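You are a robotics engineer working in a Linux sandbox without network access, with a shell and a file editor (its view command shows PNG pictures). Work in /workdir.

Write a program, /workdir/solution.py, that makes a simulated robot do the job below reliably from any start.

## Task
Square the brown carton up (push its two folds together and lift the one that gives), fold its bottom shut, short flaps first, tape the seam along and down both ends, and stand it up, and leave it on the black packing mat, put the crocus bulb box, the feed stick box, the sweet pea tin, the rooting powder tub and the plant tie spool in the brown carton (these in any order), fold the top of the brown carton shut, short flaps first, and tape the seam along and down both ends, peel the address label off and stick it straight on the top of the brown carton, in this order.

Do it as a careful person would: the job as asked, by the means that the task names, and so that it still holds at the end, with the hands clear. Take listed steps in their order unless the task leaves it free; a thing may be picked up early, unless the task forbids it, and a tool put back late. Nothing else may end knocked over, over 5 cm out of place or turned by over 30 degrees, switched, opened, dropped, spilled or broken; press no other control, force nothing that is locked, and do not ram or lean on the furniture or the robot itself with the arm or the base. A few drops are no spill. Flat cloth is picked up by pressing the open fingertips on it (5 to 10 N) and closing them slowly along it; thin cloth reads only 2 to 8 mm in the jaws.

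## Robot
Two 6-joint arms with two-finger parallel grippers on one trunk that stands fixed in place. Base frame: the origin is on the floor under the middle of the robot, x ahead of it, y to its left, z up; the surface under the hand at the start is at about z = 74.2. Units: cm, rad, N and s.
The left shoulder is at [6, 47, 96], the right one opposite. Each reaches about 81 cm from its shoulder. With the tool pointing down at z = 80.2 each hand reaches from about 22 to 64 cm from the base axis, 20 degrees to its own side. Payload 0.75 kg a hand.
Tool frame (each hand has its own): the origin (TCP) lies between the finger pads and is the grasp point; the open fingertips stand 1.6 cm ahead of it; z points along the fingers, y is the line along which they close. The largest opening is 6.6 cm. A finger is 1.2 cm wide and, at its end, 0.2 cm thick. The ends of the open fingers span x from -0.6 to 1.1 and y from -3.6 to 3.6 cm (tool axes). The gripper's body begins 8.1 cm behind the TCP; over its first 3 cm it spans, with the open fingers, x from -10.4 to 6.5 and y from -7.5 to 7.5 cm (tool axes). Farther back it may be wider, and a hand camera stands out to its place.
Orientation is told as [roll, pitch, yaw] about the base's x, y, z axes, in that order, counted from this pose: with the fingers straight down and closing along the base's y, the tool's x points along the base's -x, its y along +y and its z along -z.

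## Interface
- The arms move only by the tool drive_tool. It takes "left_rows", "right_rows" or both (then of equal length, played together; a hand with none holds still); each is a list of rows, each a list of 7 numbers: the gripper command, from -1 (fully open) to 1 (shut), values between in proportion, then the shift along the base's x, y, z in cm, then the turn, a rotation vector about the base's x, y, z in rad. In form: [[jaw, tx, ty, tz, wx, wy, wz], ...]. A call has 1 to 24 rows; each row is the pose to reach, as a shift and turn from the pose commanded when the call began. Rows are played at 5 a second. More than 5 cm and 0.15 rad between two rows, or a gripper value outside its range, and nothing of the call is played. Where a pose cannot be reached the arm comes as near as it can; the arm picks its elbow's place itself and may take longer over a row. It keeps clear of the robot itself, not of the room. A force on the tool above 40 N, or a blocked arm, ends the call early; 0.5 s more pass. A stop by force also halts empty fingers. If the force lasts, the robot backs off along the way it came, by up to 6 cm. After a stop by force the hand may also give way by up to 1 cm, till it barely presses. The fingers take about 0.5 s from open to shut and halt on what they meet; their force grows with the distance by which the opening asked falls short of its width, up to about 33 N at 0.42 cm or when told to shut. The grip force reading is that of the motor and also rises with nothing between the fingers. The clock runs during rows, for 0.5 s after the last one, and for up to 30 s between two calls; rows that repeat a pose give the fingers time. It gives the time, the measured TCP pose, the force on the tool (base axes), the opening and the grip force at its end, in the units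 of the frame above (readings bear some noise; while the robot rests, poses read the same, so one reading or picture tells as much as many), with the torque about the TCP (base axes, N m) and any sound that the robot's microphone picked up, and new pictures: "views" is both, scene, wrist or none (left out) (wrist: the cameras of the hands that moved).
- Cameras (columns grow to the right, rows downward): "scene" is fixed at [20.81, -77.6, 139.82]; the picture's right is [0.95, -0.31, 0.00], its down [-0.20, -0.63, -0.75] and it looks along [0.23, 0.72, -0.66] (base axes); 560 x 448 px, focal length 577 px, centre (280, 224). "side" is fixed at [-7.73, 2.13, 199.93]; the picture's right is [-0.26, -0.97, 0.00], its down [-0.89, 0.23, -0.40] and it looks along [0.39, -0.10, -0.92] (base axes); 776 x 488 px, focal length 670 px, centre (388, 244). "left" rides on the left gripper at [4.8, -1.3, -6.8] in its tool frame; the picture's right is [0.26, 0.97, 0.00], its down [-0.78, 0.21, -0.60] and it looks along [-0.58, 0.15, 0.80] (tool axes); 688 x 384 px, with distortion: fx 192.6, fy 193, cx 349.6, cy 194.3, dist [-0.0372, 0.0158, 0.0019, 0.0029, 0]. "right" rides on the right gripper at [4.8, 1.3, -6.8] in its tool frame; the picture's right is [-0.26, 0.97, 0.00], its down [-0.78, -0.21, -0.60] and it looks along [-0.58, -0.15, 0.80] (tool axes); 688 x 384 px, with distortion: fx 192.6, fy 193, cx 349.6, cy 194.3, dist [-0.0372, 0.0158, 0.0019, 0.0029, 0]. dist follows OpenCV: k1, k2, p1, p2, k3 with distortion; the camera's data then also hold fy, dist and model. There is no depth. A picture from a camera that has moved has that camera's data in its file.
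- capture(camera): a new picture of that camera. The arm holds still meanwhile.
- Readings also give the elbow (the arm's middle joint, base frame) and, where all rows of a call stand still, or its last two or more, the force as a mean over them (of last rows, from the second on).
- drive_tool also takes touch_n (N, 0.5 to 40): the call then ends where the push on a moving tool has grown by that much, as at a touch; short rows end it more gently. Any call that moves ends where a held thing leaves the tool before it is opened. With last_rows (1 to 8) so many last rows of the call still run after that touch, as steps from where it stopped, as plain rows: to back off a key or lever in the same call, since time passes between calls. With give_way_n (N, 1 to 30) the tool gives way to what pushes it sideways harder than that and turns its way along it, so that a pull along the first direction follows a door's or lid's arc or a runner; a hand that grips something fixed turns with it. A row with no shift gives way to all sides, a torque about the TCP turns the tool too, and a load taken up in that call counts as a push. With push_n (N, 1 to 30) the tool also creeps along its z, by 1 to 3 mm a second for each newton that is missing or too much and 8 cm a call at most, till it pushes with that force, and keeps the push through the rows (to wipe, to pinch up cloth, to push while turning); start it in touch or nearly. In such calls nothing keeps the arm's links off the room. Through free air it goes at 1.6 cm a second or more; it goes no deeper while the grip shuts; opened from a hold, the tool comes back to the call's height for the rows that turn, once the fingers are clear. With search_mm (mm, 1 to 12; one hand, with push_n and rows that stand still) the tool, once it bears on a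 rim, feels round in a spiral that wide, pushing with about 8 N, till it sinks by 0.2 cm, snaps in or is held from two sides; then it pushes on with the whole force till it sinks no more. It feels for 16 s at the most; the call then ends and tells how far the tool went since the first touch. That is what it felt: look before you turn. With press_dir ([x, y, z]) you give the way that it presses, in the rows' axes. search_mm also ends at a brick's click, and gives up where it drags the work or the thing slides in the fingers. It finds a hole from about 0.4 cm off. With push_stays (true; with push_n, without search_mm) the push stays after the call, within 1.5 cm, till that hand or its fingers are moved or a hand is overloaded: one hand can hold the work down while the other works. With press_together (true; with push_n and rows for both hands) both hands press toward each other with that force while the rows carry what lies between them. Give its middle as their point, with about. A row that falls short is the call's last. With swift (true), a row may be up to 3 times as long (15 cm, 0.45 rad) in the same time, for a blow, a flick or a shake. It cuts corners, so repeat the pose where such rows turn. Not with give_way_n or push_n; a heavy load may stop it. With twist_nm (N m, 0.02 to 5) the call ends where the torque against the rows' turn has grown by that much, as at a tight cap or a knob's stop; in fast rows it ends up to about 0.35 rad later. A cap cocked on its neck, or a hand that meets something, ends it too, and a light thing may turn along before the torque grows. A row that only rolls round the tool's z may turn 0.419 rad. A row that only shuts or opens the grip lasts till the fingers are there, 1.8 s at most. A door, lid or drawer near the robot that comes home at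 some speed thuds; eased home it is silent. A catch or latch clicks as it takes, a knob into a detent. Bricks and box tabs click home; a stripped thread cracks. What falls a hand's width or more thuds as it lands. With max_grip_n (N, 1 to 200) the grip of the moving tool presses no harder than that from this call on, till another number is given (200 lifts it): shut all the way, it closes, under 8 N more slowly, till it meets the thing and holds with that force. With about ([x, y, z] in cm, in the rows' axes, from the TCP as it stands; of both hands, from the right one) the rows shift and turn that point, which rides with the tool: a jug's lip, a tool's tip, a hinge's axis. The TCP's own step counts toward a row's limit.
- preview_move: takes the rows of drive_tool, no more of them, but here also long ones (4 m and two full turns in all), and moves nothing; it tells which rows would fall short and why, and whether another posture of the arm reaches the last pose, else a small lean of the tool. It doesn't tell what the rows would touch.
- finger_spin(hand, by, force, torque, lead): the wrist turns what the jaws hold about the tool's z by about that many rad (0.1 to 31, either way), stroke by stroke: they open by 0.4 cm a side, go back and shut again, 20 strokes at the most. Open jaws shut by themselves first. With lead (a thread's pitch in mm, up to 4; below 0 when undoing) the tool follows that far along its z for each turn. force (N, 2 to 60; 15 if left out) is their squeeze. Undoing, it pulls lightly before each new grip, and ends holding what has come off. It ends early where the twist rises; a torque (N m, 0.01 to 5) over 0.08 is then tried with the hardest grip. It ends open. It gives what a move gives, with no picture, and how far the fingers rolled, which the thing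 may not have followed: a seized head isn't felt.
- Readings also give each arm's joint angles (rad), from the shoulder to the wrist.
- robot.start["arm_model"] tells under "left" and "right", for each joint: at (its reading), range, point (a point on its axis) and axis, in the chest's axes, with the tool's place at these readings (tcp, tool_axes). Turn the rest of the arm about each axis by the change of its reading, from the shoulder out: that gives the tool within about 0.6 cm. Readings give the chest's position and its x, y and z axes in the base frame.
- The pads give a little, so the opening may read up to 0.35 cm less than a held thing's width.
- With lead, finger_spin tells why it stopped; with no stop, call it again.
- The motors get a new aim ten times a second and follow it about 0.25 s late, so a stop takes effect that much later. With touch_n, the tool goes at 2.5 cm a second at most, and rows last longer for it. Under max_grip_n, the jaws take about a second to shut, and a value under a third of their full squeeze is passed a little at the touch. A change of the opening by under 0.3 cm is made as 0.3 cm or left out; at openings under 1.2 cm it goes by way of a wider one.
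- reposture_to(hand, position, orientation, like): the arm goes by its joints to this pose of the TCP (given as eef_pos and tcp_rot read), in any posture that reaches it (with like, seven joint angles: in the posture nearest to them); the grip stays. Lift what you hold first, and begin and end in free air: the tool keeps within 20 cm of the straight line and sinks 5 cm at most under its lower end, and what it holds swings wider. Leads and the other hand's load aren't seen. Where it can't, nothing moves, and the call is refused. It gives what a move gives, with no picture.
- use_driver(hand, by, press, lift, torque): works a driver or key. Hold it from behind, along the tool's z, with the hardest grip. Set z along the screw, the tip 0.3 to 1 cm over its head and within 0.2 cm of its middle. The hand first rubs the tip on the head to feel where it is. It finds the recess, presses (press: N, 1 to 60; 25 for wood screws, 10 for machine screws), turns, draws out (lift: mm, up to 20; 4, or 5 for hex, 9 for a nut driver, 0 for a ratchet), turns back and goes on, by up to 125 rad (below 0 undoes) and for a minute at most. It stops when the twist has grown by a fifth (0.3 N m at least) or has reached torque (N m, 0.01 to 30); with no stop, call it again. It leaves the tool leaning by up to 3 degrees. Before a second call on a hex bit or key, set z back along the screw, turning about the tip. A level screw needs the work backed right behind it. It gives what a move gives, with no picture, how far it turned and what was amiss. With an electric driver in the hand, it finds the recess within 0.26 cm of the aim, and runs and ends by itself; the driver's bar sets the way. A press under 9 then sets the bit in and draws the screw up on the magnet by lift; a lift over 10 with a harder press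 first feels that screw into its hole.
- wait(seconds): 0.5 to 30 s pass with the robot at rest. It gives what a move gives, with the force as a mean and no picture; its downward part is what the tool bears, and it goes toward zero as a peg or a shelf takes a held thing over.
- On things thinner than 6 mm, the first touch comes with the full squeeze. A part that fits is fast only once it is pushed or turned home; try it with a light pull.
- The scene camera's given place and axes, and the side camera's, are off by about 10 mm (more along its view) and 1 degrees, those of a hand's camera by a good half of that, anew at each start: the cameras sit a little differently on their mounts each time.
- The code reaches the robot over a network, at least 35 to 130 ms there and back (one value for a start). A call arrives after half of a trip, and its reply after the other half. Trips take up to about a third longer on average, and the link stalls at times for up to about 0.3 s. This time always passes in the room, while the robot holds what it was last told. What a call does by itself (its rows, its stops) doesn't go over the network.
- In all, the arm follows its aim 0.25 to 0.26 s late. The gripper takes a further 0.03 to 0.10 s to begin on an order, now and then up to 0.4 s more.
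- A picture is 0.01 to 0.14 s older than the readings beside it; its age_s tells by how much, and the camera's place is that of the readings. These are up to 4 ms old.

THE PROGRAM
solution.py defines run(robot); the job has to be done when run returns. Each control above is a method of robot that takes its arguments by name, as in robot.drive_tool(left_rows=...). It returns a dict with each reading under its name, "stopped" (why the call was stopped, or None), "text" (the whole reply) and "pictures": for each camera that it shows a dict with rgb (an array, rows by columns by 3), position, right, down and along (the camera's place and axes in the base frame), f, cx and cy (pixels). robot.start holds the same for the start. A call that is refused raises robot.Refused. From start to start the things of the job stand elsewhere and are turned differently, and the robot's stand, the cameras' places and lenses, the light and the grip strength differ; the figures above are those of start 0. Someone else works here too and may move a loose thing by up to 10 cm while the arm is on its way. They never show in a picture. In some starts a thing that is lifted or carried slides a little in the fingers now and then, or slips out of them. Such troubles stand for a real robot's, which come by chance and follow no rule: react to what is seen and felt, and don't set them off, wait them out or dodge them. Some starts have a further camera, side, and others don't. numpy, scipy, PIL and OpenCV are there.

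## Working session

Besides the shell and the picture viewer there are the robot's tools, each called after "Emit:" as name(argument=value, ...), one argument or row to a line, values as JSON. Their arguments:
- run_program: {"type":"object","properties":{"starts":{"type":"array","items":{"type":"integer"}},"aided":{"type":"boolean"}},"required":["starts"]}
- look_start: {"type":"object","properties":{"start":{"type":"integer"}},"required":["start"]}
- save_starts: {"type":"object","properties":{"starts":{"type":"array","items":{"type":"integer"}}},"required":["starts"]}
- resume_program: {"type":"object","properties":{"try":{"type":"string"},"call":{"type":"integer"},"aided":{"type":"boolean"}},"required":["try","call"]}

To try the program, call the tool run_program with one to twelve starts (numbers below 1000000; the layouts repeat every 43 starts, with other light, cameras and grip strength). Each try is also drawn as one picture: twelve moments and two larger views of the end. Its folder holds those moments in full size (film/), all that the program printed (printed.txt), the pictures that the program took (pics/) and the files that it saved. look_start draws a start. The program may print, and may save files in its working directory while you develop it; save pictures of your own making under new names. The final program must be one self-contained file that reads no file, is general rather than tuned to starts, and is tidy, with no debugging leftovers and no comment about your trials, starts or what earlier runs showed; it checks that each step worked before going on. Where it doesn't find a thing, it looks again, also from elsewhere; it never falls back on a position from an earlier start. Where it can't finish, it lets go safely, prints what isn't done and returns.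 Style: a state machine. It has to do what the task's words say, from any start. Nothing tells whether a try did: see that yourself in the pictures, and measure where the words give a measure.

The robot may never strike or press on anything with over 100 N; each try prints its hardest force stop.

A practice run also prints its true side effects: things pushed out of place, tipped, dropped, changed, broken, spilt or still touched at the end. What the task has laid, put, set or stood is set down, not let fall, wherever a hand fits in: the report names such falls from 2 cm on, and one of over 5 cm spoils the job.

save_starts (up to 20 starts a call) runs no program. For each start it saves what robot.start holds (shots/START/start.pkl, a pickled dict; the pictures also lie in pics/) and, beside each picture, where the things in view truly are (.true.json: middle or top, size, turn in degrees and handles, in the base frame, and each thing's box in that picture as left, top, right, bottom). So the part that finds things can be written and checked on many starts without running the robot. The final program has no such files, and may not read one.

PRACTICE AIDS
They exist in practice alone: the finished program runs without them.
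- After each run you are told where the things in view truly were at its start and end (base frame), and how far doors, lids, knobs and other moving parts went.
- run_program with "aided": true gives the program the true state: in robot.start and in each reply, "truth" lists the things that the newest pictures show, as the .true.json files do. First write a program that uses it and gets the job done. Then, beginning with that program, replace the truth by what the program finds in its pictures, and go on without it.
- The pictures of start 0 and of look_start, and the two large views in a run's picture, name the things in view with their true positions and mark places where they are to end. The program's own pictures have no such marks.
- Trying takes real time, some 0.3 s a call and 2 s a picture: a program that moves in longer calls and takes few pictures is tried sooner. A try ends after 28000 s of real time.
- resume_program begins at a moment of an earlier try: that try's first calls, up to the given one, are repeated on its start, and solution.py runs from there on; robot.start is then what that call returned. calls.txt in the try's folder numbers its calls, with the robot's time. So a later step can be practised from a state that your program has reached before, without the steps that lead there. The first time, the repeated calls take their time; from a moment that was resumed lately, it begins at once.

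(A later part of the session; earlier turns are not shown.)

Emit:
run_program(
  starts=[171,172,173,174,175,176,177,178,179,180,181,182],
)

```text
start 171: the program ran to its end; ended at 1161 s after 694 calls; force stops 0; side effects: none; picture: runs/223_start171/film.png
truly, at the start (base frame, cm): brown carton middle [41.0, -9.3, 74.4], turned -96.0 degrees; black packing mat top [43.5, -17.0, 74.2], turned 90.0 degrees; crocus bulb box middle [35.0, 11.1, 76.0], turned -65.0 degrees; brown carton inside top [36.5, -8.9, 82.0], turned -96.0 degrees; feed stick box middle [42.0, 26.7, 75.2], turned 10.0 degrees; sweet pea tin middle [59.7, -8.1, 75.3], turned 49.0 degrees; rooting powder tub middle [47.0, 8.1, 76.0], turned -122.0 degrees; plant tie spool middle [56.1, 19.5, 76.0], turned -5.0 degrees; address label middle [66.5, -28.5, 81.5], turned -81.0 degrees; brown carton back wall middle [39.5, -24.3, 75.3], turned to 178.0 degrees (shut 90.0, open 0.0); brown carton right wall middle [39.1, -27.8, 74.6], turned to 2.0 degrees (shut 90.0, open 0.0); brown carton back top flap middle [48.3, -25.1, 75.3], turned to 0.0 degrees (shut 90.0, open 0.0); brown carton back bottom flap middle [30.6, -23.4, 75.3], turned to 0.0 degrees (shut 90.0, open 0.0); hanging planter middle [62.0, 31.0, 121.1], turned 90.0 degrees; brown carton left wall middle [41.3, -5.8, 75.0], turned to 2.0 degrees (shut 90.0, open 0.0); brown carton left bottom flap middle [32.8, -5.0, 75.0], turned to 0.0 degrees (shut 90.0, open 0.0)
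truly, at the end (base frame, cm): brown carton middle [44.4, -13.6, 79.4], turned -165.0 degrees; black packing mat top [43.5, -17.0, 74.2], turned 90.0 degrees; address label middle [42.6, -6.3, 84.7], turned -74.0 degrees; brown carton right top flap middle [35.2, -8.1, 83.9], turned to 93.4 degrees (shut 90.0, open 0.0); brown carton front top flap middle [43.4, -9.9, 84.5], turned to 90.5 degrees (shut 90.0, open 0.0); brown carton back top flap middle [41.3, -2.4, 84.5], turned to 90.5 degrees (shut 90.0, open 0.0); brown carton right wall middle [31.6, -9.1, 79.4], turned to 89.7 degrees (shut 90.0, open 0.0); brown carton left top flap middle [49.5, -4.2, 83.8], turned to 94.5 degrees (shut 90.0, open 0.0); brown carton back wall middle [40.3, 1.2, 79.4], turned to 90.3 degrees (shut 90.0, open 0.0); hanging planter middle [62.0, 31.0, 121.1], turned 90.0 degrees; brown carton left wall middle [53.1, -3.2, 79.4], turned to 89.7 degrees (shut 90.0, open 0.0); red tape gun middle [45.5, -43.0, 76.9], turned -5.0 degrees; leaflet middle [77.9, 2.0, 87.3], turned -90.0 degrees; label feeder middle [69.1, -28.1, 77.7], turned -81.0 degrees
truly, parts that move: brown carton back wall turns from 90 (shut) to 0 (open) degrees: 178 at the start, 45 to 178 on the way, 90.3 at the end; brown carton right wall turns from 90 (shut) to 0 (open) degrees: 2 at the start, 2 to 135 on the way, 89.7 at the end; brown carton back top flap turns from 90 (shut) to 0 (open) degrees: 0 at the start, -70.1 to 90.6 on the way, 90.5 at the end; brown carton back bottom flap turns from 90 (shut) to 0 (open) degrees: 0 at the start, -1.7 to 90.7 on the way, 90 at the end; brown carton left wall turns from 90 (shut) to 0 (open) degrees: 2 at the start, 2 to 135 on the way, 89.7 at the end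; brown carton left bottom flap turns from 90 (shut) to 0 (open) degrees: 0 at the start, 0 to 160 on the way, 89.7 at the end; brown carton right bottom flap turns from 90 (shut) to 0 (open) degrees: -0 at the start, -0 to 157.2 on the way, 89.7 at the end; brown carton front bottom flap turns from 90 (shut) to 0 (open) degrees: 0 at the start, 0 to 90.7 on the way, 90 at the end

start 172: the program ran to its end; ended at 1226 s after 704 calls; force stops 0; side effects: none; picture: runs/223_start172/film.png
truly, at the start (base frame, cm): brown carton middle [38.5, -14.5, 74.4], turned -90.0 degrees; black packing mat top [38.5, -22.0, 74.2], turned 90.0 degrees; crocus bulb box middle [30.7, 15.2, 76.0], turned -66.0 degrees; brown carton inside top [34.0, -14.5, 82.0], turned -90.0 degrees; feed stick box middle [43.2, 7.0, 75.2], turned 80.0 degrees; sweet pea tin middle [52.8, 13.8, 75.1], turned -177.0 degrees; rooting powder tub middle [55.6, 5.7, 76.0], turned -179.0 degrees; plant tie spool middle [54.8, -19.5, 76.2], turned -24.0 degrees; address label middle [61.5, -32.0, 81.5], turned -90.0 degrees; hanging planter middle [57.0, 26.0, 121.1], turned 90.0 degrees; brown carton back wall middle [38.5, -29.5, 75.3], turned to 178.0 degrees (shut 90.0, open 0.0); brown carton back bottom flap middle [29.6, -29.5, 75.3], turned to 0.0 degrees (shut 90.0, open 0.0); brown carton front bottom flap middle [29.6, -14.5, 74.4], turned to 0.0 degrees (shut 90.0, open 0.0); brown carton left bottom flap middle [30.0, -11.0, 75.0], turned to 0.0 degrees (shut 90.0, open 0.0); brown carton left wall middle [38.5, -11.0, 75.0], turned to 2.0 degrees (shut 90.0, open 0.0); brown carton back top flap middle [47.4, -29.5, 75.3], turned to 0.0 degrees (shut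 90.0, open 0.0)
truly, at the end (base frame, cm): brown carton middle [41.1, -18.8, 79.4], turned -165.0 degrees; address label middle [39.0, -11.5, 84.7], turned -76.0 degrees; brown carton right top flap middle [31.7, -13.2, 83.9], turned to 93.4 degrees (shut 90.0, open 0.0); brown carton front top flap middle [40.1, -15.1, 84.5], turned to 90.2 degrees (shut 90.0, open 0.0); brown carton back top flap middle [37.5, -7.8, 84.5], turned to 90.4 degrees (shut 90.0, open 0.0); brown carton right wall middle [28.0, -14.3, 79.4], turned to 87.4 degrees (shut 90.0, open 0.0); brown carton left top flap middle [46.0, -9.7, 84.1], turned to 90.8 degrees (shut 90.0, open 0.0); brown carton back wall middle [36.5, -4.1, 79.4], turned to 92.6 degrees (shut 90.0, open 0.0); brown carton left wall middle [49.6, -8.5, 79.4], turned to 87.4 degrees (shut 90.0, open 0.0); hanging planter middle [57.0, 26.0, 121.1], turned 90.0 degrees; red tape gun middle [42.9, -51.3, 76.9], turned 4.0 degrees; label feeder middle [64.1, -32.0, 77.7], turned -90.0 degrees
truly, parts that move: brown carton back wall turns from 90 (shut) to 0 (open) degrees: 178 at the start, 45 to 178 on the way, 92.6 at the end; brown carton back bottom flap turns from 90 (shut) to 0 (open) degrees: 0 at the start, -1.9 to 90.4 on the way, 90 at the end; brown carton front bottom flap turns from 90 (shut) to 0 (open) degrees: 0 at the start, 0 to 90.4 on the way, 90 at the end; brown carton left bottom flap turns from 90 (shut) to 0 (open) degrees: 0 at the start, 0 to 160.1 on the way, 89.7 at the end; brown carton left wall turns from 90 (shut) to 0 (open) degrees: 2 at the start, 2 to 135 on the way, 87.4 at the end; brown carton back top flap turns from 90 (shut) to 0 (open) degrees: 0 at the start, -73.3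 to 90.4 on the way, 90.4 at the end; brown carton left top flap turns from 90 (shut) to 0 (open) degrees: 0 at the start, -0.4 to 158 on the way, 90.8 at the end; brown carton front top flap turns from 90 (shut) to 0 (open) degrees: 0 at the start, -70.8 to 90.3 on the way, 90.2 at the end

start 173: the program ran to its end; ended at 1468 s after 903 calls; force stops 0; side effects: none; picture: runs/223_start173/film.png
truly, at the start (base frame, cm): brown carton middle [43.5, -4.5, 74.4], turned -90.0 degrees; black packing mat top [43.5, -12.0, 74.2], turned 90.0 degrees; crocus bulb box middle [33.4, 26.6, 76.0], turned -2.0 degrees; brown carton inside top [39.0, -4.5, 82.0], turned -90.0 degrees; feed stick box middle [45.0, 17.5, 75.2], turned -87.0 degrees; sweet pea tin middle [54.8, 19.4, 75.1], turned -78.0 degrees; rooting powder tub middle [63.9, 13.9, 76.0], turned 16.0 degrees; plant tie spool middle [47.3, 27.4, 76.0], turned 109.0 degrees; address label middle [66.5, -22.0, 81.5], turned -90.0 degrees; brown carton back wall middle [43.5, -19.5, 75.3], turned to 178.0 degrees (shut 90.0, open 0.0); brown carton back bottom flap middle [34.6, -19.5, 75.3], turned to 0.0 degrees (shut 90.0, open 0.0); brown carton front bottom flap middle [34.6, -4.5, 74.4], turned to 0.0 degrees (shut 90.0, open 0.0); brown carton left wall middle [43.5, -1.0, 75.0], turned to 2.0 degrees (shut 90.0, open 0.0); brown carton left bottom flap middle [35.0, -1.0, 75.0], turned to 0.0 degrees (shut 90.0, open 0.0); brown carton back top flap middle [52.4, -19.5, 75.3], turned to 0.0 degrees (shut 90.0, open 0.0); brown carton front top flap middle [52.4, -4.5, 74.4], turned to 0.0 degrees (shut 90.0, open 0.0)
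truly, at the end (base frame, cm): brown carton middle [44.7, -8.4, 79.4], turned -165.0 degrees; address label middle [42.4, -1.2, 84.7], turned -74.0 degrees; brown carton right top flap middle [35.2, -2.9, 84.0], turned to 91.3 degrees (shut 90.0, open 0.0); brown carton front top flap middle [43.7, -4.7, 84.5], turned to 90.2 degrees (shut 90.0, open 0.0); brown carton back top flap middle [41.1, 2.5, 84.5], turned to 90.3 degrees (shut 90.0, open 0.0); brown carton right wall middle [31.6, -4.0, 79.4], turned to 87.5 degrees (shut 90.0, open 0.0); brown carton left top flap middle [49.5, 0.7, 84.0], turned to 91.9 degrees (shut 90.0, open 0.0); brown carton back wall middle [40.1, 6.2, 79.4], turned to 92.5 degrees (shut 90.0, open 0.0); hanging planter middle [62.0, 36.0, 121.1], turned 90.0 degrees; brown carton left wall middle [53.2, 1.9, 79.4], turned to 87.5 degrees (shut 90.0, open 0.0); red tape gun middle [48.1, -41.4, 76.9], turned 0.0 degrees; leaflet middle [77.9, 7.0, 87.3], turned -90.0 degrees; label feeder middle [69.1, -22.0, 77.7], turned -90.0 degrees
truly, parts that move: brown carton back wall turns from 90 (shut) to 0 (open) degrees: 178 at the start, 45 to 178 on the way, 92.5 at the end; brown carton back bottom flap turns from 90 (shut) to 0 (open) degrees: 0 at the start, -0.8 to 90.5 on the way, 90 at the end; brown carton front bottom flap turns from 90 (shut) to 0 (open) degrees: 0 at the start, -1.5 to 90.5 on the way, 90 at the end; brown carton left wall turns from 90 (shut) to 0 (open) degrees: 2 at the start, 2 to 135 on the way, 87.5 at the end; brown carton left bottom flap turns from 90 (shut) to 0 (open) degrees: 0 at the start, 0 to 159 on the way, 89.7 at the end; brown carton back top flap turns from 90 (shut) to 0 (open)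 degrees: 0 at the start, -70.8 to 90.4 on the way, 90.3 at the end; brown carton front top flap turns from 90 (shut) to 0 (open) degrees: 0 at the start, -71.6 to 90.4 on the way, 90.2 at the end; brown carton left top flap turns from 90 (shut) to 0 (open) degrees: 0 at the start, -0.4 to 159.5 on the way, 91.9 at the end
seal: the tape does not stick to an end wall
seal: the tape gun has slid in the hand
pack: the sweet pea tin has moved
pack: the sweet pea tin has moved
seal: a long flap seems to have sprung up

start 174: the program ran to its end; ended at 1196 s after 721 calls; force stops 0; side effects: none; picture: runs/223_start174/film.png
truly, at the start (base frame, cm): brown carton middle [36.2, -11.1, 74.4], turned -73.0 degrees; black packing mat top [43.5, -17.0, 74.2], turned 90.0 degrees; crocus bulb box middle [34.3, 7.1, 76.1], turned 172.0 degrees; brown carton inside top [32.0, -12.5, 82.0], turned -73.0 degrees; feed stick box middle [59.5, 22.7, 75.2], turned -48.0 degrees; sweet pea tin middle [46.3, 9.3, 75.1], turned 21.0 degrees; rooting powder tub middle [61.1, -2.7, 76.0], turned 120.0 degrees; plant tie spool middle [62.3, -15.4, 76.0], turned -76.0 degrees; address label middle [68.2, -29.2, 81.5], turned -79.0 degrees; brown carton back wall middle [40.7, -25.5, 75.3], turned to 178.0 degrees (shut 90.0, open 0.0); brown carton back bottom flap middle [32.2, -28.1, 75.3], turned to 0.0 degrees (shut 90.0, open 0.0); brown carton left wall middle [35.2, -7.8, 75.0], turned to 2.0 degrees (shut 90.0, open 0.0); brown carton left top flap middle [43.3, -5.3, 75.0], turned to 0.0 degrees (shut 90.0, open 0.0); brown carton right wall middle [41.8, -28.8, 74.6], turned to 2.0 degrees (shut 90.0, open 0.0); brown carton right bottom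 flap middle [33.7, -31.3, 74.6], turned to -0.0 degrees (shut 90.0, open 0.0); brown carton back top flap middle [49.2, -22.8, 75.3], turned to 0.0 degrees (shut 90.0, open 0.0)
truly, at the end (base frame, cm): brown carton middle [44.7, -14.1, 79.4], turned -165.0 degrees; black packing mat top [43.5, -17.0, 74.2], turned 90.0 degrees; address label middle [42.4, -7.0, 84.7], turned -75.0 degrees; brown carton right top flap middle [35.1, -8.6, 83.7], turned to 95.7 degrees (shut 90.0, open 0.0); brown carton front top flap middle [43.7, -10.4, 84.5], turned to 90.3 degrees (shut 90.0, open 0.0); brown carton back top flap middle [41.0, -3.1, 84.5], turned to 90.4 degrees (shut 90.0, open 0.0); brown carton right wall middle [31.5, -9.7, 79.4], turned to 87.4 degrees (shut 90.0, open 0.0); brown carton left top flap middle [49.5, -5.0, 83.9], turned to 93.1 degrees (shut 90.0, open 0.0); brown carton back wall middle [40.0, 0.5, 79.4], turned to 92.6 degrees (shut 90.0, open 0.0); hanging planter middle [62.0, 31.0, 121.1], turned 90.0 degrees; brown carton left wall middle [53.1, -3.8, 79.4], turned to 87.4 degrees (shut 90.0, open 0.0); red tape gun middle [45.7, -46.4, 76.9], turned 11.0 degrees; leaflet middle [77.9, 2.0, 87.3], turned -90.0 degrees
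truly, parts that move: brown carton back wall turns from 90 (shut) to 0 (open) degrees: 178 at the start, 45 to 178 on the way, 92.6 at the end; brown carton back bottom flap turns from 90 (shut) to 0 (open) degrees: 0 at the start, -4.6 to 90.5 on the way, 90 at the end; brown carton left wall turns from 90 (shut) to 0 (open) degrees: 2 at the start, 2 to 135 on the way, 87.4 at the end; brown carton left top flap turns from 90 (shut) to 0 (open) degrees: 0 at the start, -0.3 to 156.8 on the way, 93.1 at the end; brown carton right wall turns from 90 (shut) to 0 (open) degrees: 2 at the start, 2 to 135 on the way, 87.4 at the end; brown carton right bottom flap turns from 90 (shut) to 0 (open) degrees: -0 at the start, -0 to 159.5 on the way, 89.7 at the end; brown carton back top flap turns from 90 (shut) to 0 (open) degrees: 0 at the start, -70.8 to 90.5 on the way, 90.4 at the end; brown carton front bottom flap turns from 90 (shut) to 0 (open) degrees: 0 at the start, 0 to 90.4 on the way, 90 at the end

start 175: the program ran to its end; ended at 1150 s after 692 calls; force stops 0; side effects: none; picture: runs/223_start175/film.png
truly, at the start (base frame, cm): brown carton middle [31.6, 0.5, 74.4], turned -79.0 degrees; black packing mat top [38.5, -7.0, 74.2], turned 90.0 degrees; crocus bulb box middle [35.0, 19.3, 76.1], turned 103.0 degrees; brown carton inside top [27.3, -0.3, 82.0], turned -79.0 degrees; feed stick box middle [33.5, 36.3, 75.2], turned 9.0 degrees; sweet pea tin middle [47.6, 28.1, 75.1], turned 17.0 degrees; rooting powder tub middle [57.7, 8.9, 76.0], turned -31.0 degrees; plant tie spool middle [56.1, -9.3, 76.1], turned 132.0 degrees; address label middle [65.8, -18.9, 81.5], turned -101.0 degrees; cream windowsill pot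 middle [41.0, -74.0, 79.0], turned -75.0 degrees; hanging planter middle [57.0, 41.0, 121.1], turned 90.0 degrees; terracotta windowsill pot middle [55.0, -74.0, 79.0], turned -75.0 degrees; slate windowsill pot middle [40.5, -88.0, 79.0], turned -75.0 degrees; brown carton left top flap middle [39.3, 5.6, 75.0], turned to 0.0 degrees (shut 90.0, open 0.0); brown carton left wall middle [31.0, 4.0, 75.0], turned to 2.0 degrees (shut 90.0, open 0.0); brown carton front top flap middle [40.4, 2.2, 74.4], turned to 0.0 degrees (shut 90.0, open 0.0)
truly, at the end (base frame, cm): brown carton middle [43.1, -3.5, 79.4], turned -165.0 degrees; black packing mat top [38.5, -7.0, 74.2], turned 90.0 degrees; address label middle [40.8, 3.5, 84.7], turned -74.0 degrees; brown carton right top flap middle [33.6, 2.0, 83.8], turned to 94.2 degrees (shut 90.0, open 0.0); brown carton front top flap middle [42.1, 0.1, 84.5], turned to 90.3 degrees (shut 90.0, open 0.0); brown carton back top flap middle [39.5, 7.4, 84.5], turned to 90.4 degrees (shut 90.0, open 0.0); brown carton right wall middle [30.0, 0.8, 79.4], turned to 87.7 degrees (shut 90.0, open 0.0); brown carton back wall middle [38.5, 11.1, 79.4], turned to 92.3 degrees (shut 90.0, open 0.0); brown carton left top flap middle [47.9, 5.6, 83.9], turned to 93.7 degrees (shut 90.0, open 0.0); brown carton left wall middle [51.6, 6.8, 79.4], turned to 87.7 degrees (shut 90.0, open 0.0); hanging planter middle [57.0, 41.0, 121.1], turned 90.0 degrees; red tape gun middle [41.8, -35.4, 76.9], turned 4.0 degrees; label feeder middle [68.3, -19.3, 77.7], turned -101.0 degrees
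truly, parts that move: brown carton left top flap turns from 90 (shut) to 0 (open) degrees: 0 at the start, -0.2 to 157.7 on the way, 93.7 at the end; brown carton left wall turns from 90 (shut) to 0 (open) degrees: 2 at the start, 2 to 135 on the way, 87.7 at the end; brown carton front top flap turns from 90 (shut) to 0 (open) degrees: 0 at the start, -71.4 to 90.5 on the way, 90.3 at the end; brown carton right wall turns from 90 (shut) to 0 (open) degrees: 2 at the start, 2 to 90.4 on the way, 87.7 at the end; brown carton back wall turns from 90 (shut) to 0 (open) degrees: 178 at the start, 45 to 178 on the way, 92.3 at the end; brown carton back bottom flap turns from 90 (shut) to 0 (open) degrees: 0 at the start, -1.9 to 90.6 on the way, 90 at the end; brown carton right top flap turns from 90 (shut) to 0 (open) degrees: -0 at the start, -0 to 158.4 on the way, 94.2 at the end; brown carton back top flap turns from 90 (shut) to 0 (open) degrees: 0 at the start, -71.3 to 90.5 on the way, 90.4 at the end

start 176: the program ran to its end; ended at 1165 s after 702 calls; force stops 0; side effects: none; picture: runs/223_start176/film.png
truly, at the start (base frame, cm): brown carton middle [33.5, -14.1, 74.4], turned -88.0 degrees; black packing mat top [38.5, -17.0, 74.2], turned 90.0 degrees; crocus bulb box middle [31.0, 9.3, 76.1], turned 113.0 degrees; brown carton inside top [29.0, -14.3, 82.0], turned -88.0 degrees; feed stick box middle [39.9, 25.0, 75.2], turned 160.0 degrees; sweet pea tin middle [42.6, 14.3, 75.1], turned 2.0 degrees; rooting powder tub middle [55.3, 1.9, 76.1], turned 94.0 degrees; plant tie spool middle [57.0, -12.5, 76.0], turned -43.0 degrees; address label middle [57.7, -27.8, 81.5], turned -86.0 degrees; brown carton back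 top flap middle [42.8, -28.8, 75.3], turned to 0.0 degrees (shut 90.0, open 0.0); brown carton back wall middle [34.0, -29.1, 75.3], turned to 178.0 degrees (shut 90.0, open 0.0); brown carton right top flap middle [42.6, -32.3, 74.6], turned to -0.0 degrees (shut 90.0, open 0.0); brown carton right wall middle [34.1, -32.6, 74.6], turned to 2.0 degrees (shut 90.0, open 0.0); brown carton front top flap middle [42.4, -13.8, 74.4], turned to 0.0 degrees (shut 90.0, open 0.0); label feeder middle [60.3, -27.6, 77.7], turned -86.0 degrees; hanging planter middle [57.0, 31.0, 121.1], turned 90.0 degrees
truly, at the end (base frame, cm): brown carton middle [42.3, -13.3, 79.4], turned -165.0 degrees; black packing mat top [38.5, -17.0, 74.2], turned 90.0 degrees; address label middle [40.2, -6.2, 84.7], turned -76.0 degrees; brown carton right top flap middle [32.8, -7.8, 83.9], turned to 93.9 degrees (shut 90.0, open 0.0); brown carton front top flap middle [41.3, -9.7, 84.5], turned to 90.3 degrees (shut 90.0, open 0.0); brown carton back top flap middle [38.7, -2.4, 84.5], turned to 90.4 degrees (shut 90.0, open 0.0); brown carton right wall middle [29.2, -8.9, 79.4], turned to 87.5 degrees (shut 90.0, open 0.0); brown carton left top flap middle [47.1, -4.2, 83.8], turned to 94.5 degrees (shut 90.0, open 0.0); brown carton back wall middle [37.7, 1.3, 79.4], turned to 92.5 degrees (shut 90.0, open 0.0); brown carton left wall middle [50.8, -3.1, 79.4], turned to 87.5 degrees (shut 90.0, open 0.0); hanging planter middle [57.0, 31.0, 121.1], turned 90.0 degrees; label feeder middle [60.3, -27.6, 77.7], turned -86.0 degrees; red tape gun middle [48.2, -44.3, 76.9], turned 0.0 degrees
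truly, parts that move: brown carton back top flap turns from 90 (shut) to 0 (open) degrees: 0 at the start, -75.6 to 90.4 on the way, 90.4 at the end; brown carton back wall turns from 90 (shut) to 0 (open) degrees: 178 at the start, 45 to 178 on the way, 92.5 at the end; brown carton right top flap turns from 90 (shut) to 0 (open) degrees: -0 at the start, -0 to 158.1 on the way, 93.9 at the end; brown carton right wall turns from 90 (shut) to 0 (open) degrees: 2 at the start, 2 to 135 on the way, 87.5 at the end; brown carton front top flap turns from 90 (shut) to 0 (open) degrees: 0 at the start, -70.9 to 90.4 on the way, 90.3 at the end; brown carton back bottom flap turns from 90 (shut) to 0 (open) degrees: 0 at the start, -1.7 to 90.5 on the way, 90 at the end; brown carton left wall turns from 90 (shut) to 0 (open) degrees: 2 at the start, 2 to 135 on the way, 87.5 at the end; brown carton left bottom flap turns from 90 (shut) to 0 (open) degrees: 0 at the start, 0 to 162 on the way, 89.7 at the end

start 177: the program ran to its end; ended at 1178 s after 694 calls; force stops 0; side effects: none; picture: runs/223_start177/film.png
truly, at the start (base frame, cm): brown carton middle [34.9, -6.2, 74.4], turned -96.0 degrees; black packing mat top [38.5, -12.0, 74.2], turned 90.0 degrees; crocus bulb box middle [30.2, 16.5, 76.0], turned -65.0 degrees; brown carton inside top [30.5, -5.8, 82.0], turned -96.0 degrees; feed stick box middle [44.6, 15.3, 75.3], turned 50.0 degrees; sweet pea tin middle [55.5, -7.6, 75.2], turned -153.0 degrees; rooting powder tub middle [55.1, 12.7, 76.0], turned 79.0 degrees; plant tie spool middle [56.0, 2.3, 76.1], turned -165.0 degrees; address label middle [59.4, -24.1, 81.5], turned -99.0 degrees; brown carton back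 wall middle [33.4, -21.1, 75.3], turned to 178.0 degrees (shut 90.0, open 0.0); brown carton back top flap middle [42.3, -22.0, 75.3], turned to 0.0 degrees (shut 90.0, open 0.0); brown carton right wall middle [33.1, -24.7, 74.6], turned to 2.0 degrees (shut 90.0, open 0.0); brown carton right top flap middle [41.6, -25.5, 74.6], turned to -0.0 degrees (shut 90.0, open 0.0); brown carton back bottom flap middle [24.6, -20.3, 75.3], turned to 0.0 degrees (shut 90.0, open 0.0); brown carton front top flap middle [43.7, -7.1, 74.4], turned to 0.0 degrees (shut 90.0, open 0.0); brown carton right bottom flap middle [24.7, -23.8, 74.6], turned to -0.0 degrees (shut 90.0, open 0.0)
truly, at the end (base frame, cm): brown carton middle [42.9, -8.5, 79.4], turned -165.0 degrees; black packing mat top [38.5, -12.0, 74.2], turned 90.0 degrees; address label middle [40.6, -1.3, 84.7], turned -75.0 degrees; brown carton right top flap middle [33.5, -2.9, 84.0], turned to 91.5 degrees (shut 90.0, open 0.0); brown carton front top flap middle [41.9, -4.8, 84.5], turned to 90.2 degrees (shut 90.0, open 0.0); brown carton back top flap middle [39.4, 2.5, 84.5], turned to 90.3 degrees (shut 90.0, open 0.0); brown carton right wall middle [29.8, -4.0, 79.4], turned to 87.7 degrees (shut 90.0, open 0.0); brown carton left top flap middle [47.8, 0.7, 84.0], turned to 91.5 degrees (shut 90.0, open 0.0); brown carton back wall middle [38.4, 6.2, 79.4], turned to 92.3 degrees (shut 90.0, open 0.0); brown carton left wall middle [51.4, 1.8, 79.4], turned to 87.7 degrees (shut 90.0, open 0.0); hanging planter middle [57.0, 36.0, 121.1], turned 90.0 degrees; label feeder middle [62.0, -24.5, 77.7], turned -99.0 degrees; red tape gun middle [49.1, -40.2, 76.9], turned 2.0 degrees
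truly, parts that move: brown carton back wall turns from 90 (shut) to 0 (open) degrees: 178 at the start, 45 to 178 on the way, 92.3 at the end; brown carton back top flap turns from 90 (shut) to 0 (open) degrees: 0 at the start, -73.3 to 90.4 on the way, 90.3 at the end; brown carton right wall turns from 90 (shut) to 0 (open) degrees: 2 at the start, 2 to 135 on the way, 87.7 at the end; brown carton right top flap turns from 90 (shut) to 0 (open) degrees: -0 at the start, -0.2 to 154.2 on the way, 91.5 at the end; brown carton back bottom flap turns from 90 (shut) to 0 (open) degrees: 0 at the start, -3.1 to 90.5 on the way, 90 at the end; brown carton front top flap turns from 90 (shut) to 0 (open) degrees: 0 at the start, -72 to 90.4 on the way, 90.2 at the end; brown carton right bottom flap turns from 90 (shut) to 0 (open) degrees: -0 at the start, -0 to 158.5 on the way, 89.7 at the end; brown carton front bottom flap turns from 90 (shut) to 0 (open) degrees: 0 at the start, 0 to 90.5 on the way, 90.3 at the end

start 178: the program ran to its end; ended at 1193 s after 695 calls; force stops 0; side effects: none; picture: runs/223_start178/film.png
truly, at the start (base frame, cm): brown carton middle [38.5, -14.5, 74.4], turned -90.0 degrees; black packing mat top [38.5, -22.0, 74.2], turned 90.0 degrees; crocus bulb box middle [27.1, 14.5, 76.0], turned 120.0 degrees; brown carton inside top [34.0, -14.5, 82.0], turned -90.0 degrees; feed stick box middle [40.0, 7.5, 75.2], turned -87.0 degrees; sweet pea tin middle [52.8, 9.1, 75.1], turned 77.0 degrees; rooting powder tub middle [57.0, 0.0, 76.0], turned -90.0 degrees; plant tie spool middle [47.7, 1.2, 76.2], turned 81.0 degrees; address label middle [61.5, -32.0, 81.5], turned -90.0 degrees; brown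 carton back wall middle [38.5, -29.5, 75.3], turned to 178.0 degrees (shut 90.0, open 0.0); brown carton back bottom flap middle [29.6, -29.5, 75.3], turned to 0.0 degrees (shut 90.0, open 0.0); brown carton right wall middle [38.5, -33.0, 74.6], turned to 2.0 degrees (shut 90.0, open 0.0); brown carton back top flap middle [47.4, -29.5, 75.3], turned to 0.0 degrees (shut 90.0, open 0.0); brown carton right top flap middle [47.0, -33.0, 74.6], turned to -0.0 degrees (shut 90.0, open 0.0); brown carton front bottom flap middle [29.6, -14.5, 74.4], turned to 0.0 degrees (shut 90.0, open 0.0); brown carton left wall middle [38.5, -11.0, 75.0], turned to 2.0 degrees (shut 90.0, open 0.0)
truly, at the end (base frame, cm): brown carton middle [41.7, -18.8, 79.4], turned -164.0 degrees; black packing mat top [38.5, -22.0, 74.2], turned 90.0 degrees; address label middle [39.6, -11.9, 84.7], turned -75.0 degrees; brown carton right top flap middle [32.2, -13.3, 84.0], turned to 91.7 degrees (shut 90.0, open 0.0); brown carton front top flap middle [40.7, -15.1, 84.5], turned to 90.3 degrees (shut 90.0, open 0.0); brown carton back top flap middle [38.0, -7.9, 84.5], turned to 90.3 degrees (shut 90.0, open 0.0); brown carton right wall middle [28.6, -14.5, 79.4], turned to 87.4 degrees (shut 90.0, open 0.0); brown carton left top flap middle [46.5, -9.7, 83.9], turned to 93.7 degrees (shut 90.0, open 0.0); brown carton back wall middle [37.0, -4.2, 79.4], turned to 92.6 degrees (shut 90.0, open 0.0); brown carton left wall middle [50.1, -8.5, 79.4], turned to 87.4 degrees (shut 90.0, open 0.0); hanging planter middle [57.0, 26.0, 121.1], turned 90.0 degrees; red tape gun middle [43.4, -51.7, 76.9], turned 2.0 degrees; label feeder middle [64.1, -32.0, 77.7], turned -90.0 degrees
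truly, parts that move: brown carton back wall turns from 90 (shut) to 0 (open) degrees: 178 at the start, 45.9 to 178 on the way, 92.6 at the end; brown carton back bottom flap turns from 90 (shut) to 0 (open) degrees: 0 at the start, -4.3 to 90.5 on the way, 90 at the end; brown carton right wall turns from 90 (shut) to 0 (open) degrees: 2 at the start, 2 to 134.1 on the way, 87.4 at the end; brown carton back top flap turns from 90 (shut) to 0 (open) degrees: 0 at the start, -69.5 to 90.4 on the way, 90.3 at the end; brown carton right top flap turns from 90 (shut) to 0 (open) degrees: -0 at the start, -0 to 154.5 on the way, 91.7 at the end; brown carton front bottom flap turns from 90 (shut) to 0 (open) degrees: 0 at the start, -0.7 to 90.4 on the way, 90 at the end; brown carton left wall turns from 90 (shut) to 0 (open) degrees: 2 at the start, 2 to 134.1 on the way, 87.4 at the end; brown carton left bottom flap turns from 90 (shut) to 0 (open) degrees: 0 at the start, 0 to 155.1 on the way, 89.7 at the end

start 179: the program ran to its end; ended at 1186 s after 713 calls; force stops 0; side effects: none; picture: runs/223_start179/film.png
truly, at the start (base frame, cm): black packing mat top [43.5, -17.0, 74.2], turned 90.0 degrees; crocus bulb box middle [34.0, 21.4, 76.0], turned -70.0 degrees; brown carton inside top [40.7, -7.8, 82.0], turned -96.0 degrees; feed stick box middle [44.7, 14.8, 75.2], turned 83.0 degrees; sweet pea tin middle [31.9, 10.6, 75.1], turned 169.0 degrees; rooting powder tub middle [60.3, 17.2, 76.0], turned -147.0 degrees; plant tie spool middle [60.0, -9.9, 76.1], turned -87.0 degrees; address label middle [66.2, -27.8, 81.5], turned -89.0 degrees; cream windowsill pot middle [46.0, -84.0, 79.0], turned -75.0 degrees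; brown carton left bottom flap middle [37.0, -3.9, 75.0], turned to 0.0 degrees (shut 90.0, open 0.0); brown carton front bottom flap middle [36.3, -7.3, 74.4], turned to 0.0 degrees (shut 90.0, open 0.0); brown carton left wall middle [45.4, -4.7, 75.0], turned to 2.0 degrees (shut 90.0, open 0.0); slate windowsill pot middle [45.5, -98.0, 79.0], turned -75.0 degrees; terracotta windowsill pot middle [60.0, -84.0, 79.0], turned -75.0 degrees; hanging planter middle [62.0, 31.0, 121.1], turned 90.0 degrees; red tape gun middle [44.9, -48.1, 76.9], turned -4.0 degrees
truly, at the end (base frame, cm): brown carton middle [43.2, -13.6, 79.4], turned -164.0 degrees; black packing mat top [43.5, -17.0, 74.2], turned 90.0 degrees; address label middle [40.6, -6.4, 84.7], turned -74.0 degrees; brown carton right top flap middle [33.8, -8.2, 83.9], turned to 92.9 degrees (shut 90.0, open 0.0); brown carton front top flap middle [42.2, -9.9, 84.5], turned to 90.4 degrees (shut 90.0, open 0.0); brown carton back top flap middle [39.6, -2.7, 84.5], turned to 90.4 degrees (shut 90.0, open 0.0); brown carton right wall middle [30.1, -9.3, 79.4], turned to 87.8 degrees (shut 90.0, open 0.0); brown carton left top flap middle [48.1, -4.4, 83.8], turned to 95.1 degrees (shut 90.0, open 0.0); brown carton back wall middle [38.6, 1.0, 79.4], turned to 92.2 degrees (shut 90.0, open 0.0); hanging planter middle [62.0, 31.0, 121.1], turned 90.0 degrees; brown carton left wall middle [51.7, -3.3, 79.4], turned to 87.8 degrees (shut 90.0, open 0.0); red tape gun middle [45.2, -48.5, 76.9], turned -6.0 degrees; label feeder middle [68.8, -27.7, 77.7], turned -89.0 degrees
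truly, parts that move: brown carton left bottom flap turns from 90 (shut) to 0 (open) degrees: 0 at the start, 0 to 157.2 on the way, 89.7 at the end; brown carton front bottom flap turns from 90 (shut) to 0 (open) degrees: 0 at the start, -0.8 to 90.4 on the way, 90.3 at the end; brown carton left wall turns from 90 (shut) to 0 (open) degrees: 2 at the start, 2 to 135 on the way, 87.8 at the end; brown carton back bottom flap turns from 90 (shut) to 0 (open) degrees: 0 at the start, -3.2 to 90.6 on the way, 90 at the end; brown carton right bottom flap turns from 90 (shut) to 0 (open) degrees: -0 at the start, -0 to 161 on the way, 89.7 at the end; brown carton back wall turns from 90 (shut) to 0 (open) degrees: 178 at the start, 45 to 178 on the way, 92.2 at the end; brown carton right wall turns from 90 (shut) to 0 (open) degrees: 2 at the start, 2 to 135 on the way, 87.8 at the end; brown carton back top flap turns from 90 (shut) to 0 (open) degrees: 0 at the start, -73.8 to 90.4 on the way, 90.4 at the end

start 180: the program ran to its end; ended at 1138 s after 675 calls; force stops 0; side effects: none; picture: runs/223_start180/film.png
truly, at the start (base frame, cm): brown carton middle [43.5, 0.5, 74.4], turned -90.0 degrees; black packing mat top [43.5, -7.0, 74.2], turned 90.0 degrees; crocus bulb box middle [33.1, 24.5, 76.0], turned 45.0 degrees; brown carton inside top [39.0, 0.5, 82.0], turned -90.0 degrees; feed stick box middle [45.0, 22.5, 75.2], turned -87.0 degrees; sweet pea tin middle [62.1, 8.4, 75.1], turned -88.0 degrees; rooting powder tub middle [61.2, 18.4, 76.0], turned -54.0 degrees; plant tie spool middle [61.0, 26.7, 76.0], turned -120.0 degrees; address label middle [66.5, -17.0, 81.5], turned -90.0 degrees; hanging planter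 middle [62.0, 41.0, 121.1], turned 90.0 degrees; brown carton back bottom flap middle [34.6, -14.5, 75.3], turned to 0.0 degrees (shut 90.0, open 0.0); brown carton right bottom flap middle [35.0, -18.0, 74.6], turned to -0.0 degrees (shut 90.0, open 0.0); brown carton back wall middle [43.5, -14.5, 75.3], turned to 178.0 degrees (shut 90.0, open 0.0); brown carton right wall middle [43.5, -18.0, 74.6], turned to 2.0 degrees (shut 90.0, open 0.0); brown carton front bottom flap middle [34.6, 0.5, 74.4], turned to 0.0 degrees (shut 90.0, open 0.0); brown carton left bottom flap middle [35.0, 4.0, 75.0], turned to 0.0 degrees (shut 90.0, open 0.0)
truly, at the end (base frame, cm): brown carton middle [44.7, -3.4, 79.4], turned -165.0 degrees; black packing mat top [43.5, -7.0, 74.2], turned 90.0 degrees; address label middle [42.6, 3.7, 84.7], turned -75.0 degrees; brown carton right top flap middle [35.2, 2.1, 84.0], turned to 91.7 degrees (shut 90.0, open 0.0); brown carton front top flap middle [43.6, 0.3, 84.5], turned to 90.3 degrees (shut 90.0, open 0.0); brown carton back top flap middle [41.0, 7.6, 84.5], turned to 90.3 degrees (shut 90.0, open 0.0); brown carton right wall middle [31.5, 1.0, 79.4], turned to 87.4 degrees (shut 90.0, open 0.0); brown carton left top flap middle [49.5, 5.8, 83.8], turned to 95.1 degrees (shut 90.0, open 0.0); brown carton back wall middle [39.9, 11.3, 79.4], turned to 92.6 degrees (shut 90.0, open 0.0); hanging planter middle [62.0, 41.0, 121.1], turned 90.0 degrees; brown carton left wall middle [53.1, 6.9, 79.4], turned to 87.4 degrees (shut 90.0, open 0.0); red tape gun middle [47.9, -36.0, 76.9], turned 4.0 degrees; label feeder middle [69.1, -17.0, 77.7], turned -90.0 degrees; leaflet middle [77.9, 12.0, 87.3], turned -90.0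 degrees
truly, parts that move: brown carton back bottom flap turns from 90 (shut) to 0 (open) degrees: 0 at the start, -1.7 to 90.5 on the way, 90 at the end; brown carton right bottom flap turns from 90 (shut) to 0 (open) degrees: -0 at the start, -0 to 160.2 on the way, 89.7 at the end; brown carton back wall turns from 90 (shut) to 0 (open) degrees: 178 at the start, 45 to 178 on the way, 92.6 at the end; brown carton right wall turns from 90 (shut) to 0 (open) degrees: 2 at the start, 2 to 135 on the way, 87.4 at the end; brown carton front bottom flap turns from 90 (shut) to 0 (open) degrees: 0 at the start, 0 to 90.4 on the way, 90 at the end; brown carton left bottom flap turns from 90 (shut) to 0 (open) degrees: 0 at the start, 0 to 157.7 on the way, 89.7 at the end; brown carton left wall turns from 90 (shut) to 0 (open) degrees: 2 at the start, 2 to 135 on the way, 87.4 at the end; brown carton back top flap turns from 90 (shut) to 0 (open) degrees: 0 at the start, -70.2 to 90.4 on the way, 90.3 at the end

start 181: the program ran to its end; ended at 1796 s after 1101 calls; force stops 0; side effects: none; picture: runs/223_start181/film.png
truly, at the start (base frame, cm): brown carton middle [43.5, 0.5, 74.4], turned -90.0 degrees; black packing mat top [43.5, -7.0, 74.2], turned 90.0 degrees; crocus bulb box middle [34.0, 24.7, 76.0], turned 116.0 degrees; brown carton inside top [39.0, 0.5, 82.0], turned -90.0 degrees; feed stick box middle [46.3, 31.3, 75.2], turned -90.0 degrees; sweet pea tin middle [55.9, 26.1, 75.1], turned -70.0 degrees; rooting powder tub middle [63.9, 21.2, 76.0], turned -90.0 degrees; plant tie spool middle [64.1, 12.9, 76.0], turned -165.0 degrees; address label middle [66.5, -17.0, 81.5], turned -90.0 degrees; brown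 carton back bottom flap middle [34.6, -14.5, 75.3], turned to 0.0 degrees (shut 90.0, open 0.0); brown carton left bottom flap middle [35.0, 4.0, 75.0], turned to 0.0 degrees (shut 90.0, open 0.0); hanging planter middle [62.0, 41.0, 121.1], turned 90.0 degrees; brown carton left wall middle [43.5, 4.0, 75.0], turned to 2.0 degrees (shut 90.0, open 0.0); brown carton right bottom flap middle [35.0, -18.0, 74.6], turned to -0.0 degrees (shut 90.0, open 0.0); brown carton front bottom flap middle [34.6, 0.5, 74.4], turned to 0.0 degrees (shut 90.0, open 0.0); brown carton back wall middle [43.5, -14.5, 75.3], turned to 178.0 degrees (shut 90.0, open 0.0)
truly, at the end (base frame, cm): brown carton middle [44.2, -3.7, 79.4], turned -164.0 degrees; black packing mat top [43.5, -7.0, 74.2], turned 90.0 degrees; address label middle [41.5, 3.5, 84.7], turned -74.0 degrees; brown carton right top flap middle [34.7, 1.7, 83.9], turned to 92.9 degrees (shut 90.0, open 0.0); brown carton front top flap middle [43.1, 0.0, 84.5], turned to 90.3 degrees (shut 90.0, open 0.0); brown carton back top flap middle [40.5, 7.3, 84.5], turned to 90.4 degrees (shut 90.0, open 0.0); brown carton right wall middle [31.1, 0.6, 79.4], turned to 88.0 degrees (shut 90.0, open 0.0); brown carton left top flap middle [48.9, 5.5, 83.9], turned to 93.0 degrees (shut 90.0, open 0.0); brown carton back wall middle [39.5, 10.9, 79.4], turned to 92.0 degrees (shut 90.0, open 0.0); hanging planter middle [62.0, 41.0, 121.1], turned 90.0 degrees; brown carton left wall middle [52.6, 6.7, 79.4], turned to 88.0 degrees (shut 90.0, open 0.0); red tape gun middle [47.9, -36.2, 76.9], turned 4.0 degrees; label feeder middle [69.1, -17.0, 77.7], turned -90.0 degrees; leaflet middle [77.9, 12.0, 87.3], turned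 -90.0 degrees
truly, parts that move: brown carton back bottom flap turns from 90 (shut) to 0 (open) degrees: 0 at the start, -2.5 to 90.6 on the way, 90 at the end; brown carton left bottom flap turns from 90 (shut) to 0 (open) degrees: 0 at the start, 0 to 158.9 on the way, 89.7 at the end; brown carton left wall turns from 90 (shut) to 0 (open) degrees: 2 at the start, 2 to 134.5 on the way, 88 at the end; brown carton right bottom flap turns from 90 (shut) to 0 (open) degrees: -0 at the start, -0 to 159.4 on the way, 89.7 at the end; brown carton front bottom flap turns from 90 (shut) to 0 (open) degrees: 0 at the start, 0 to 90.5 on the way, 90 at the end; brown carton back wall turns from 90 (shut) to 0 (open) degrees: 178 at the start, 45.5 to 178 on the way, 92 at the end; brown carton right wall turns from 90 (shut) to 0 (open) degrees: 2 at the start, 2 to 134.5 on the way, 88 at the end; brown carton back top flap turns from 90 (shut) to 0 (open) degrees: 0 at the start, -68.8 to 90.4 on the way, 90.4 at the end
seal: the tape is not cut in one piece
put_gun_away: the tape gun has slid in the hand
pack: the crocus bulb box is not in the hand
pack: the crocus bulb box has moved
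pack: an arm was stopped (stopped in row 3 (right hand): the held thing left the tool; the commanded pose is now the measured one)
pack: an arm was stopped (stopped in row 6 (right hand): the held thing left the tool; the commanded pose is now the measured one)
pack: the crocus bulb box has moved
seal: the tape is not cut in one piece
seal: the tape does not stick to an end wall

start 182: the program ran to its end; ended at 1162 s after 656 calls; force stops 0; side effects: none; picture: runs/223_start182/film.png
truly, at the start (base frame, cm): brown carton middle [38.5, -9.5, 74.4], turned -90.0 degrees; black packing mat top [38.5, -17.0, 74.2], turned 90.0 degrees; crocus bulb box middle [31.0, 12.0, 76.0], turned -87.0 degrees; brown carton inside top [34.0, -9.5, 82.0], turned -90.0 degrees; feed stick box middle [40.1, 20.9, 75.2], turned 173.0 degrees; sweet pea tin middle [49.3, 7.8, 75.2], turned 139.0 degrees; rooting powder tub middle [39.4, 11.2, 76.0], turned -33.0 degrees; plant tie spool middle [58.2, 9.9, 76.0], turned 96.0 degrees; address label middle [61.5, -27.0, 81.5], turned -90.0 degrees; brown carton back wall middle [38.5, -24.5, 75.3], turned to 178.0 degrees (shut 90.0, open 0.0); brown carton back top flap middle [47.4, -24.5, 75.3], turned to 0.0 degrees (shut 90.0, open 0.0); brown carton back bottom flap middle [29.6, -24.5, 75.3], turned to 0.0 degrees (shut 90.0, open 0.0); hanging planter middle [57.0, 31.0, 121.1], turned 90.0 degrees; brown carton front top flap middle [47.4, -9.5, 74.4], turned to 0.0 degrees (shut 90.0, open 0.0); red tape gun middle [42.9, -45.8, 76.9], turned 5.0 degrees; label feeder middle [64.1, -27.0, 77.7], turned -90.0 degrees
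truly, at the end (base frame, cm): brown carton middle [42.3, -13.9, 79.4], turned -165.0 degrees; black packing mat top [38.5, -17.0, 74.2], turned 90.0 degrees; address label middle [39.9, -6.9, 84.7], turned -75.0 degrees; brown carton right top flap middle [32.9, -8.3, 84.0], turned to 91.5 degrees (shut 90.0, open 0.0); brown carton front top flap middle [41.3, -10.2, 84.5], turned to 90.3 degrees (shut 90.0, open 0.0); brown carton back top flap middle [38.7, -2.9, 84.5], turned to 90.3 degrees (shut 90.0, open 0.0); brown carton right wall middle [29.2, -9.4, 79.4], turned to 87.6 degrees (shut 90.0, open 0.0); brown carton left top flap middle [47.2, -4.7, 83.8], turned to 94.6 degrees (shut 90.0, open 0.0); brown carton back wall middle [37.7, 0.8, 79.4], turned to 92.4 degrees (shut 90.0, open 0.0); brown carton left wall middle [50.8, -3.6, 79.4], turned to 87.6 degrees (shut 90.0, open 0.0); hanging planter middle [57.0, 31.0, 121.1], turned 90.0 degrees; red tape gun middle [42.5, -45.2, 76.9], turned 6.0 degrees; label feeder middle [64.1, -27.0, 77.7], turned -90.0 degrees
truly, parts that move: brown carton back wall turns from 90 (shut) to 0 (open) degrees: 178 at the start, 45.2 to 178 on the way, 92.4 at the end; brown carton back top flap turns from 90 (shut) to 0 (open) degrees: 0 at the start, -72 to 90.4 on the way, 90.3 at the end; brown carton back bottom flap turns from 90 (shut) to 0 (open) degrees: 0 at the start, -2.2 to 90.5 on the way, 90 at the end; brown carton front top flap turns from 90 (shut) to 0 (open) degrees: 0 at the start, -75.1 to 90.5 on the way, 90.3 at the end; brown carton left wall turns from 90 (shut) to 0 (open) degrees: 2 at the start, 2 to 134.8 on the way, 87.6 at the end; brown carton front bottom flap turns from 90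 (shut) to 0 (open) degrees: 0 at the start, -0.4 to 90.5 on the way, 90.3 at the end; brown carton left bottom flap turns from 90 (shut) to 0 (open) degrees: 0 at the start, 0 to 158.8 on the way, 89.7 at the end; brown carton left top flap turns from 90 (shut) to 0 (open) degrees: 0 at the start, -1.2 to 158.7 on the way, 94.6 at the end
```

```bash
cd /workdir; python3 - <<'E'
import cv2,numpy as np,glob
im=cv2.imread('runs/223_start171/film.png'); print(im.shape)
E
ls runs/223_start181/pics | grep png | sort -n | tr '\n' ' '; cat tools/ends.py | head -40
```

```text
(1000, 1280, 3)
000_left.png 000_right.png 000_scene.png 000_side.png 004_left.png 005_right.png 008_left.png 009_right.png 011_left.png 012_right.png 015_left.png 016_right.png 018_left.png 019_right.png 022_left.png 023_right.png 025_left.png 026_right.png 029_left.png 030_right.png 031_scene.png 032_side.png 036_left.png 055_left.png 056_right.png 057_scene.png 058_side.png 106_left.png 107_right.png 108_scene.png 109_side.png 125_left.png 126_right.png 127_scene.png 128_side.png 140_left.png 141_right.png 142_scene.png 143_side.png 155_left.png 156_right.png 157_scene.png 158_side.png 186_right.png 187_scene.png 188_side.png 192_right.png 207_left.png 228_left.png 267_right.png 275_left.png 276_right.png 277_scene.png 278_side.png 305_right.png 306_scene.png 307_side.png 311_right.png 323_left.png 342_left.png 374_right.png 376_right.png 378_right.png 403_right.png 411_left.png 412_right.png 413_scene.png 414_side.png 416_left.png 417_right.png 418_scene.png 419_side.png 429_left.png 430_right.png 431_scene.png 432_side.png 440_left.png 441_right.png 442_scene.png 443_side.png 454_left.png 455_right.png 456_scene.png 457_side.png 460_left.png 476_left.png 477_right.png 478_scene.png 479_side.png 482_right.png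 500_left.png 516_left.png 528_left.png 546_left.png 547_right.png 548_scene.png 549_side.png 552_right.png 568_left.png 569_right.png 570_scene.png 571_side.png 574_right.png 592_left.png 593_right.png 594_scene.png 595_side.png 598_right.png 609_left.png 610_right.png 611_scene.png 612_side.png 615_right.png 633_left.png 651_left.png 652_right.png 653_scene.png 654_side.png 657_right.png 676_left.png 692_left.png 693_right.png 694_scene.png 695_side.png 698_right.png 714_left.png 730_left.png 731_right.png 732_scene.png 733_side.png 736_right.png 754_left.png 755_right.png 756_scene.png 757_side.png 767_left.png 768_right.png 769_scene.png 770_side.png 780_left.png 781_right.png 782_scene.png 783_side.png 809_right.png 810_scene.png 811_side.png 815_right.png 828_left.png 846_left.png 884_right.png 891_left.png 892_right.png 893_scene.png 894_side.png 920_right.png 921_scene.png 922_side.png 926_right.png 937_left.png 977_right.png 979_right.png 986_left.png 987_right.png 988_scene.png 989_side.png 1015_right.png 1016_scene.png 1017_side.png 1021_right.png 1032_left.png 1050_left.png 1081_right.png 1085_left.png 1086_right.png 1087_scene.png 1088_side.png 1090_left.png 1091_right.png 1092_scene.png 1093_side.png 1098_left.png 1099_right.png 1100_scene.png 1101_side.png 1103_right.png 1104_scene.png 1105_side.png 1118_scene.png 1149_left.png 1150_scene.png 1151_side.png import sys,glob,cv2,numpy as np,os
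rows=[]
for d in sorted(glob.glob('runs/%s_*'%sys.argv[1])):
    ims=[cv2.imread(d+'/ends_%s.png'%k) if os.path.exists(d+'/ends_%s.png'%k) else None for k in ('bottom','top')]
    if ims[0] is None: continue
    im=np.hstack([cv2.resize(x,(340,170),interpolation=cv2.INTER_AREA) if x is not None else np.zeros((170,340,3),np.uint8) for x in ims]); cv2.putText(im,d.split('start')[1],(3,16),0,.6,(0,0,255),2); rows.append(im)
if len(rows)%2: rows.append(0*rows[0])
cv2.imwrite('tmp/a.png',np.vstack([np.hstack(rows[i:i+2]) for i in range(0,len(rows),2)]))
```

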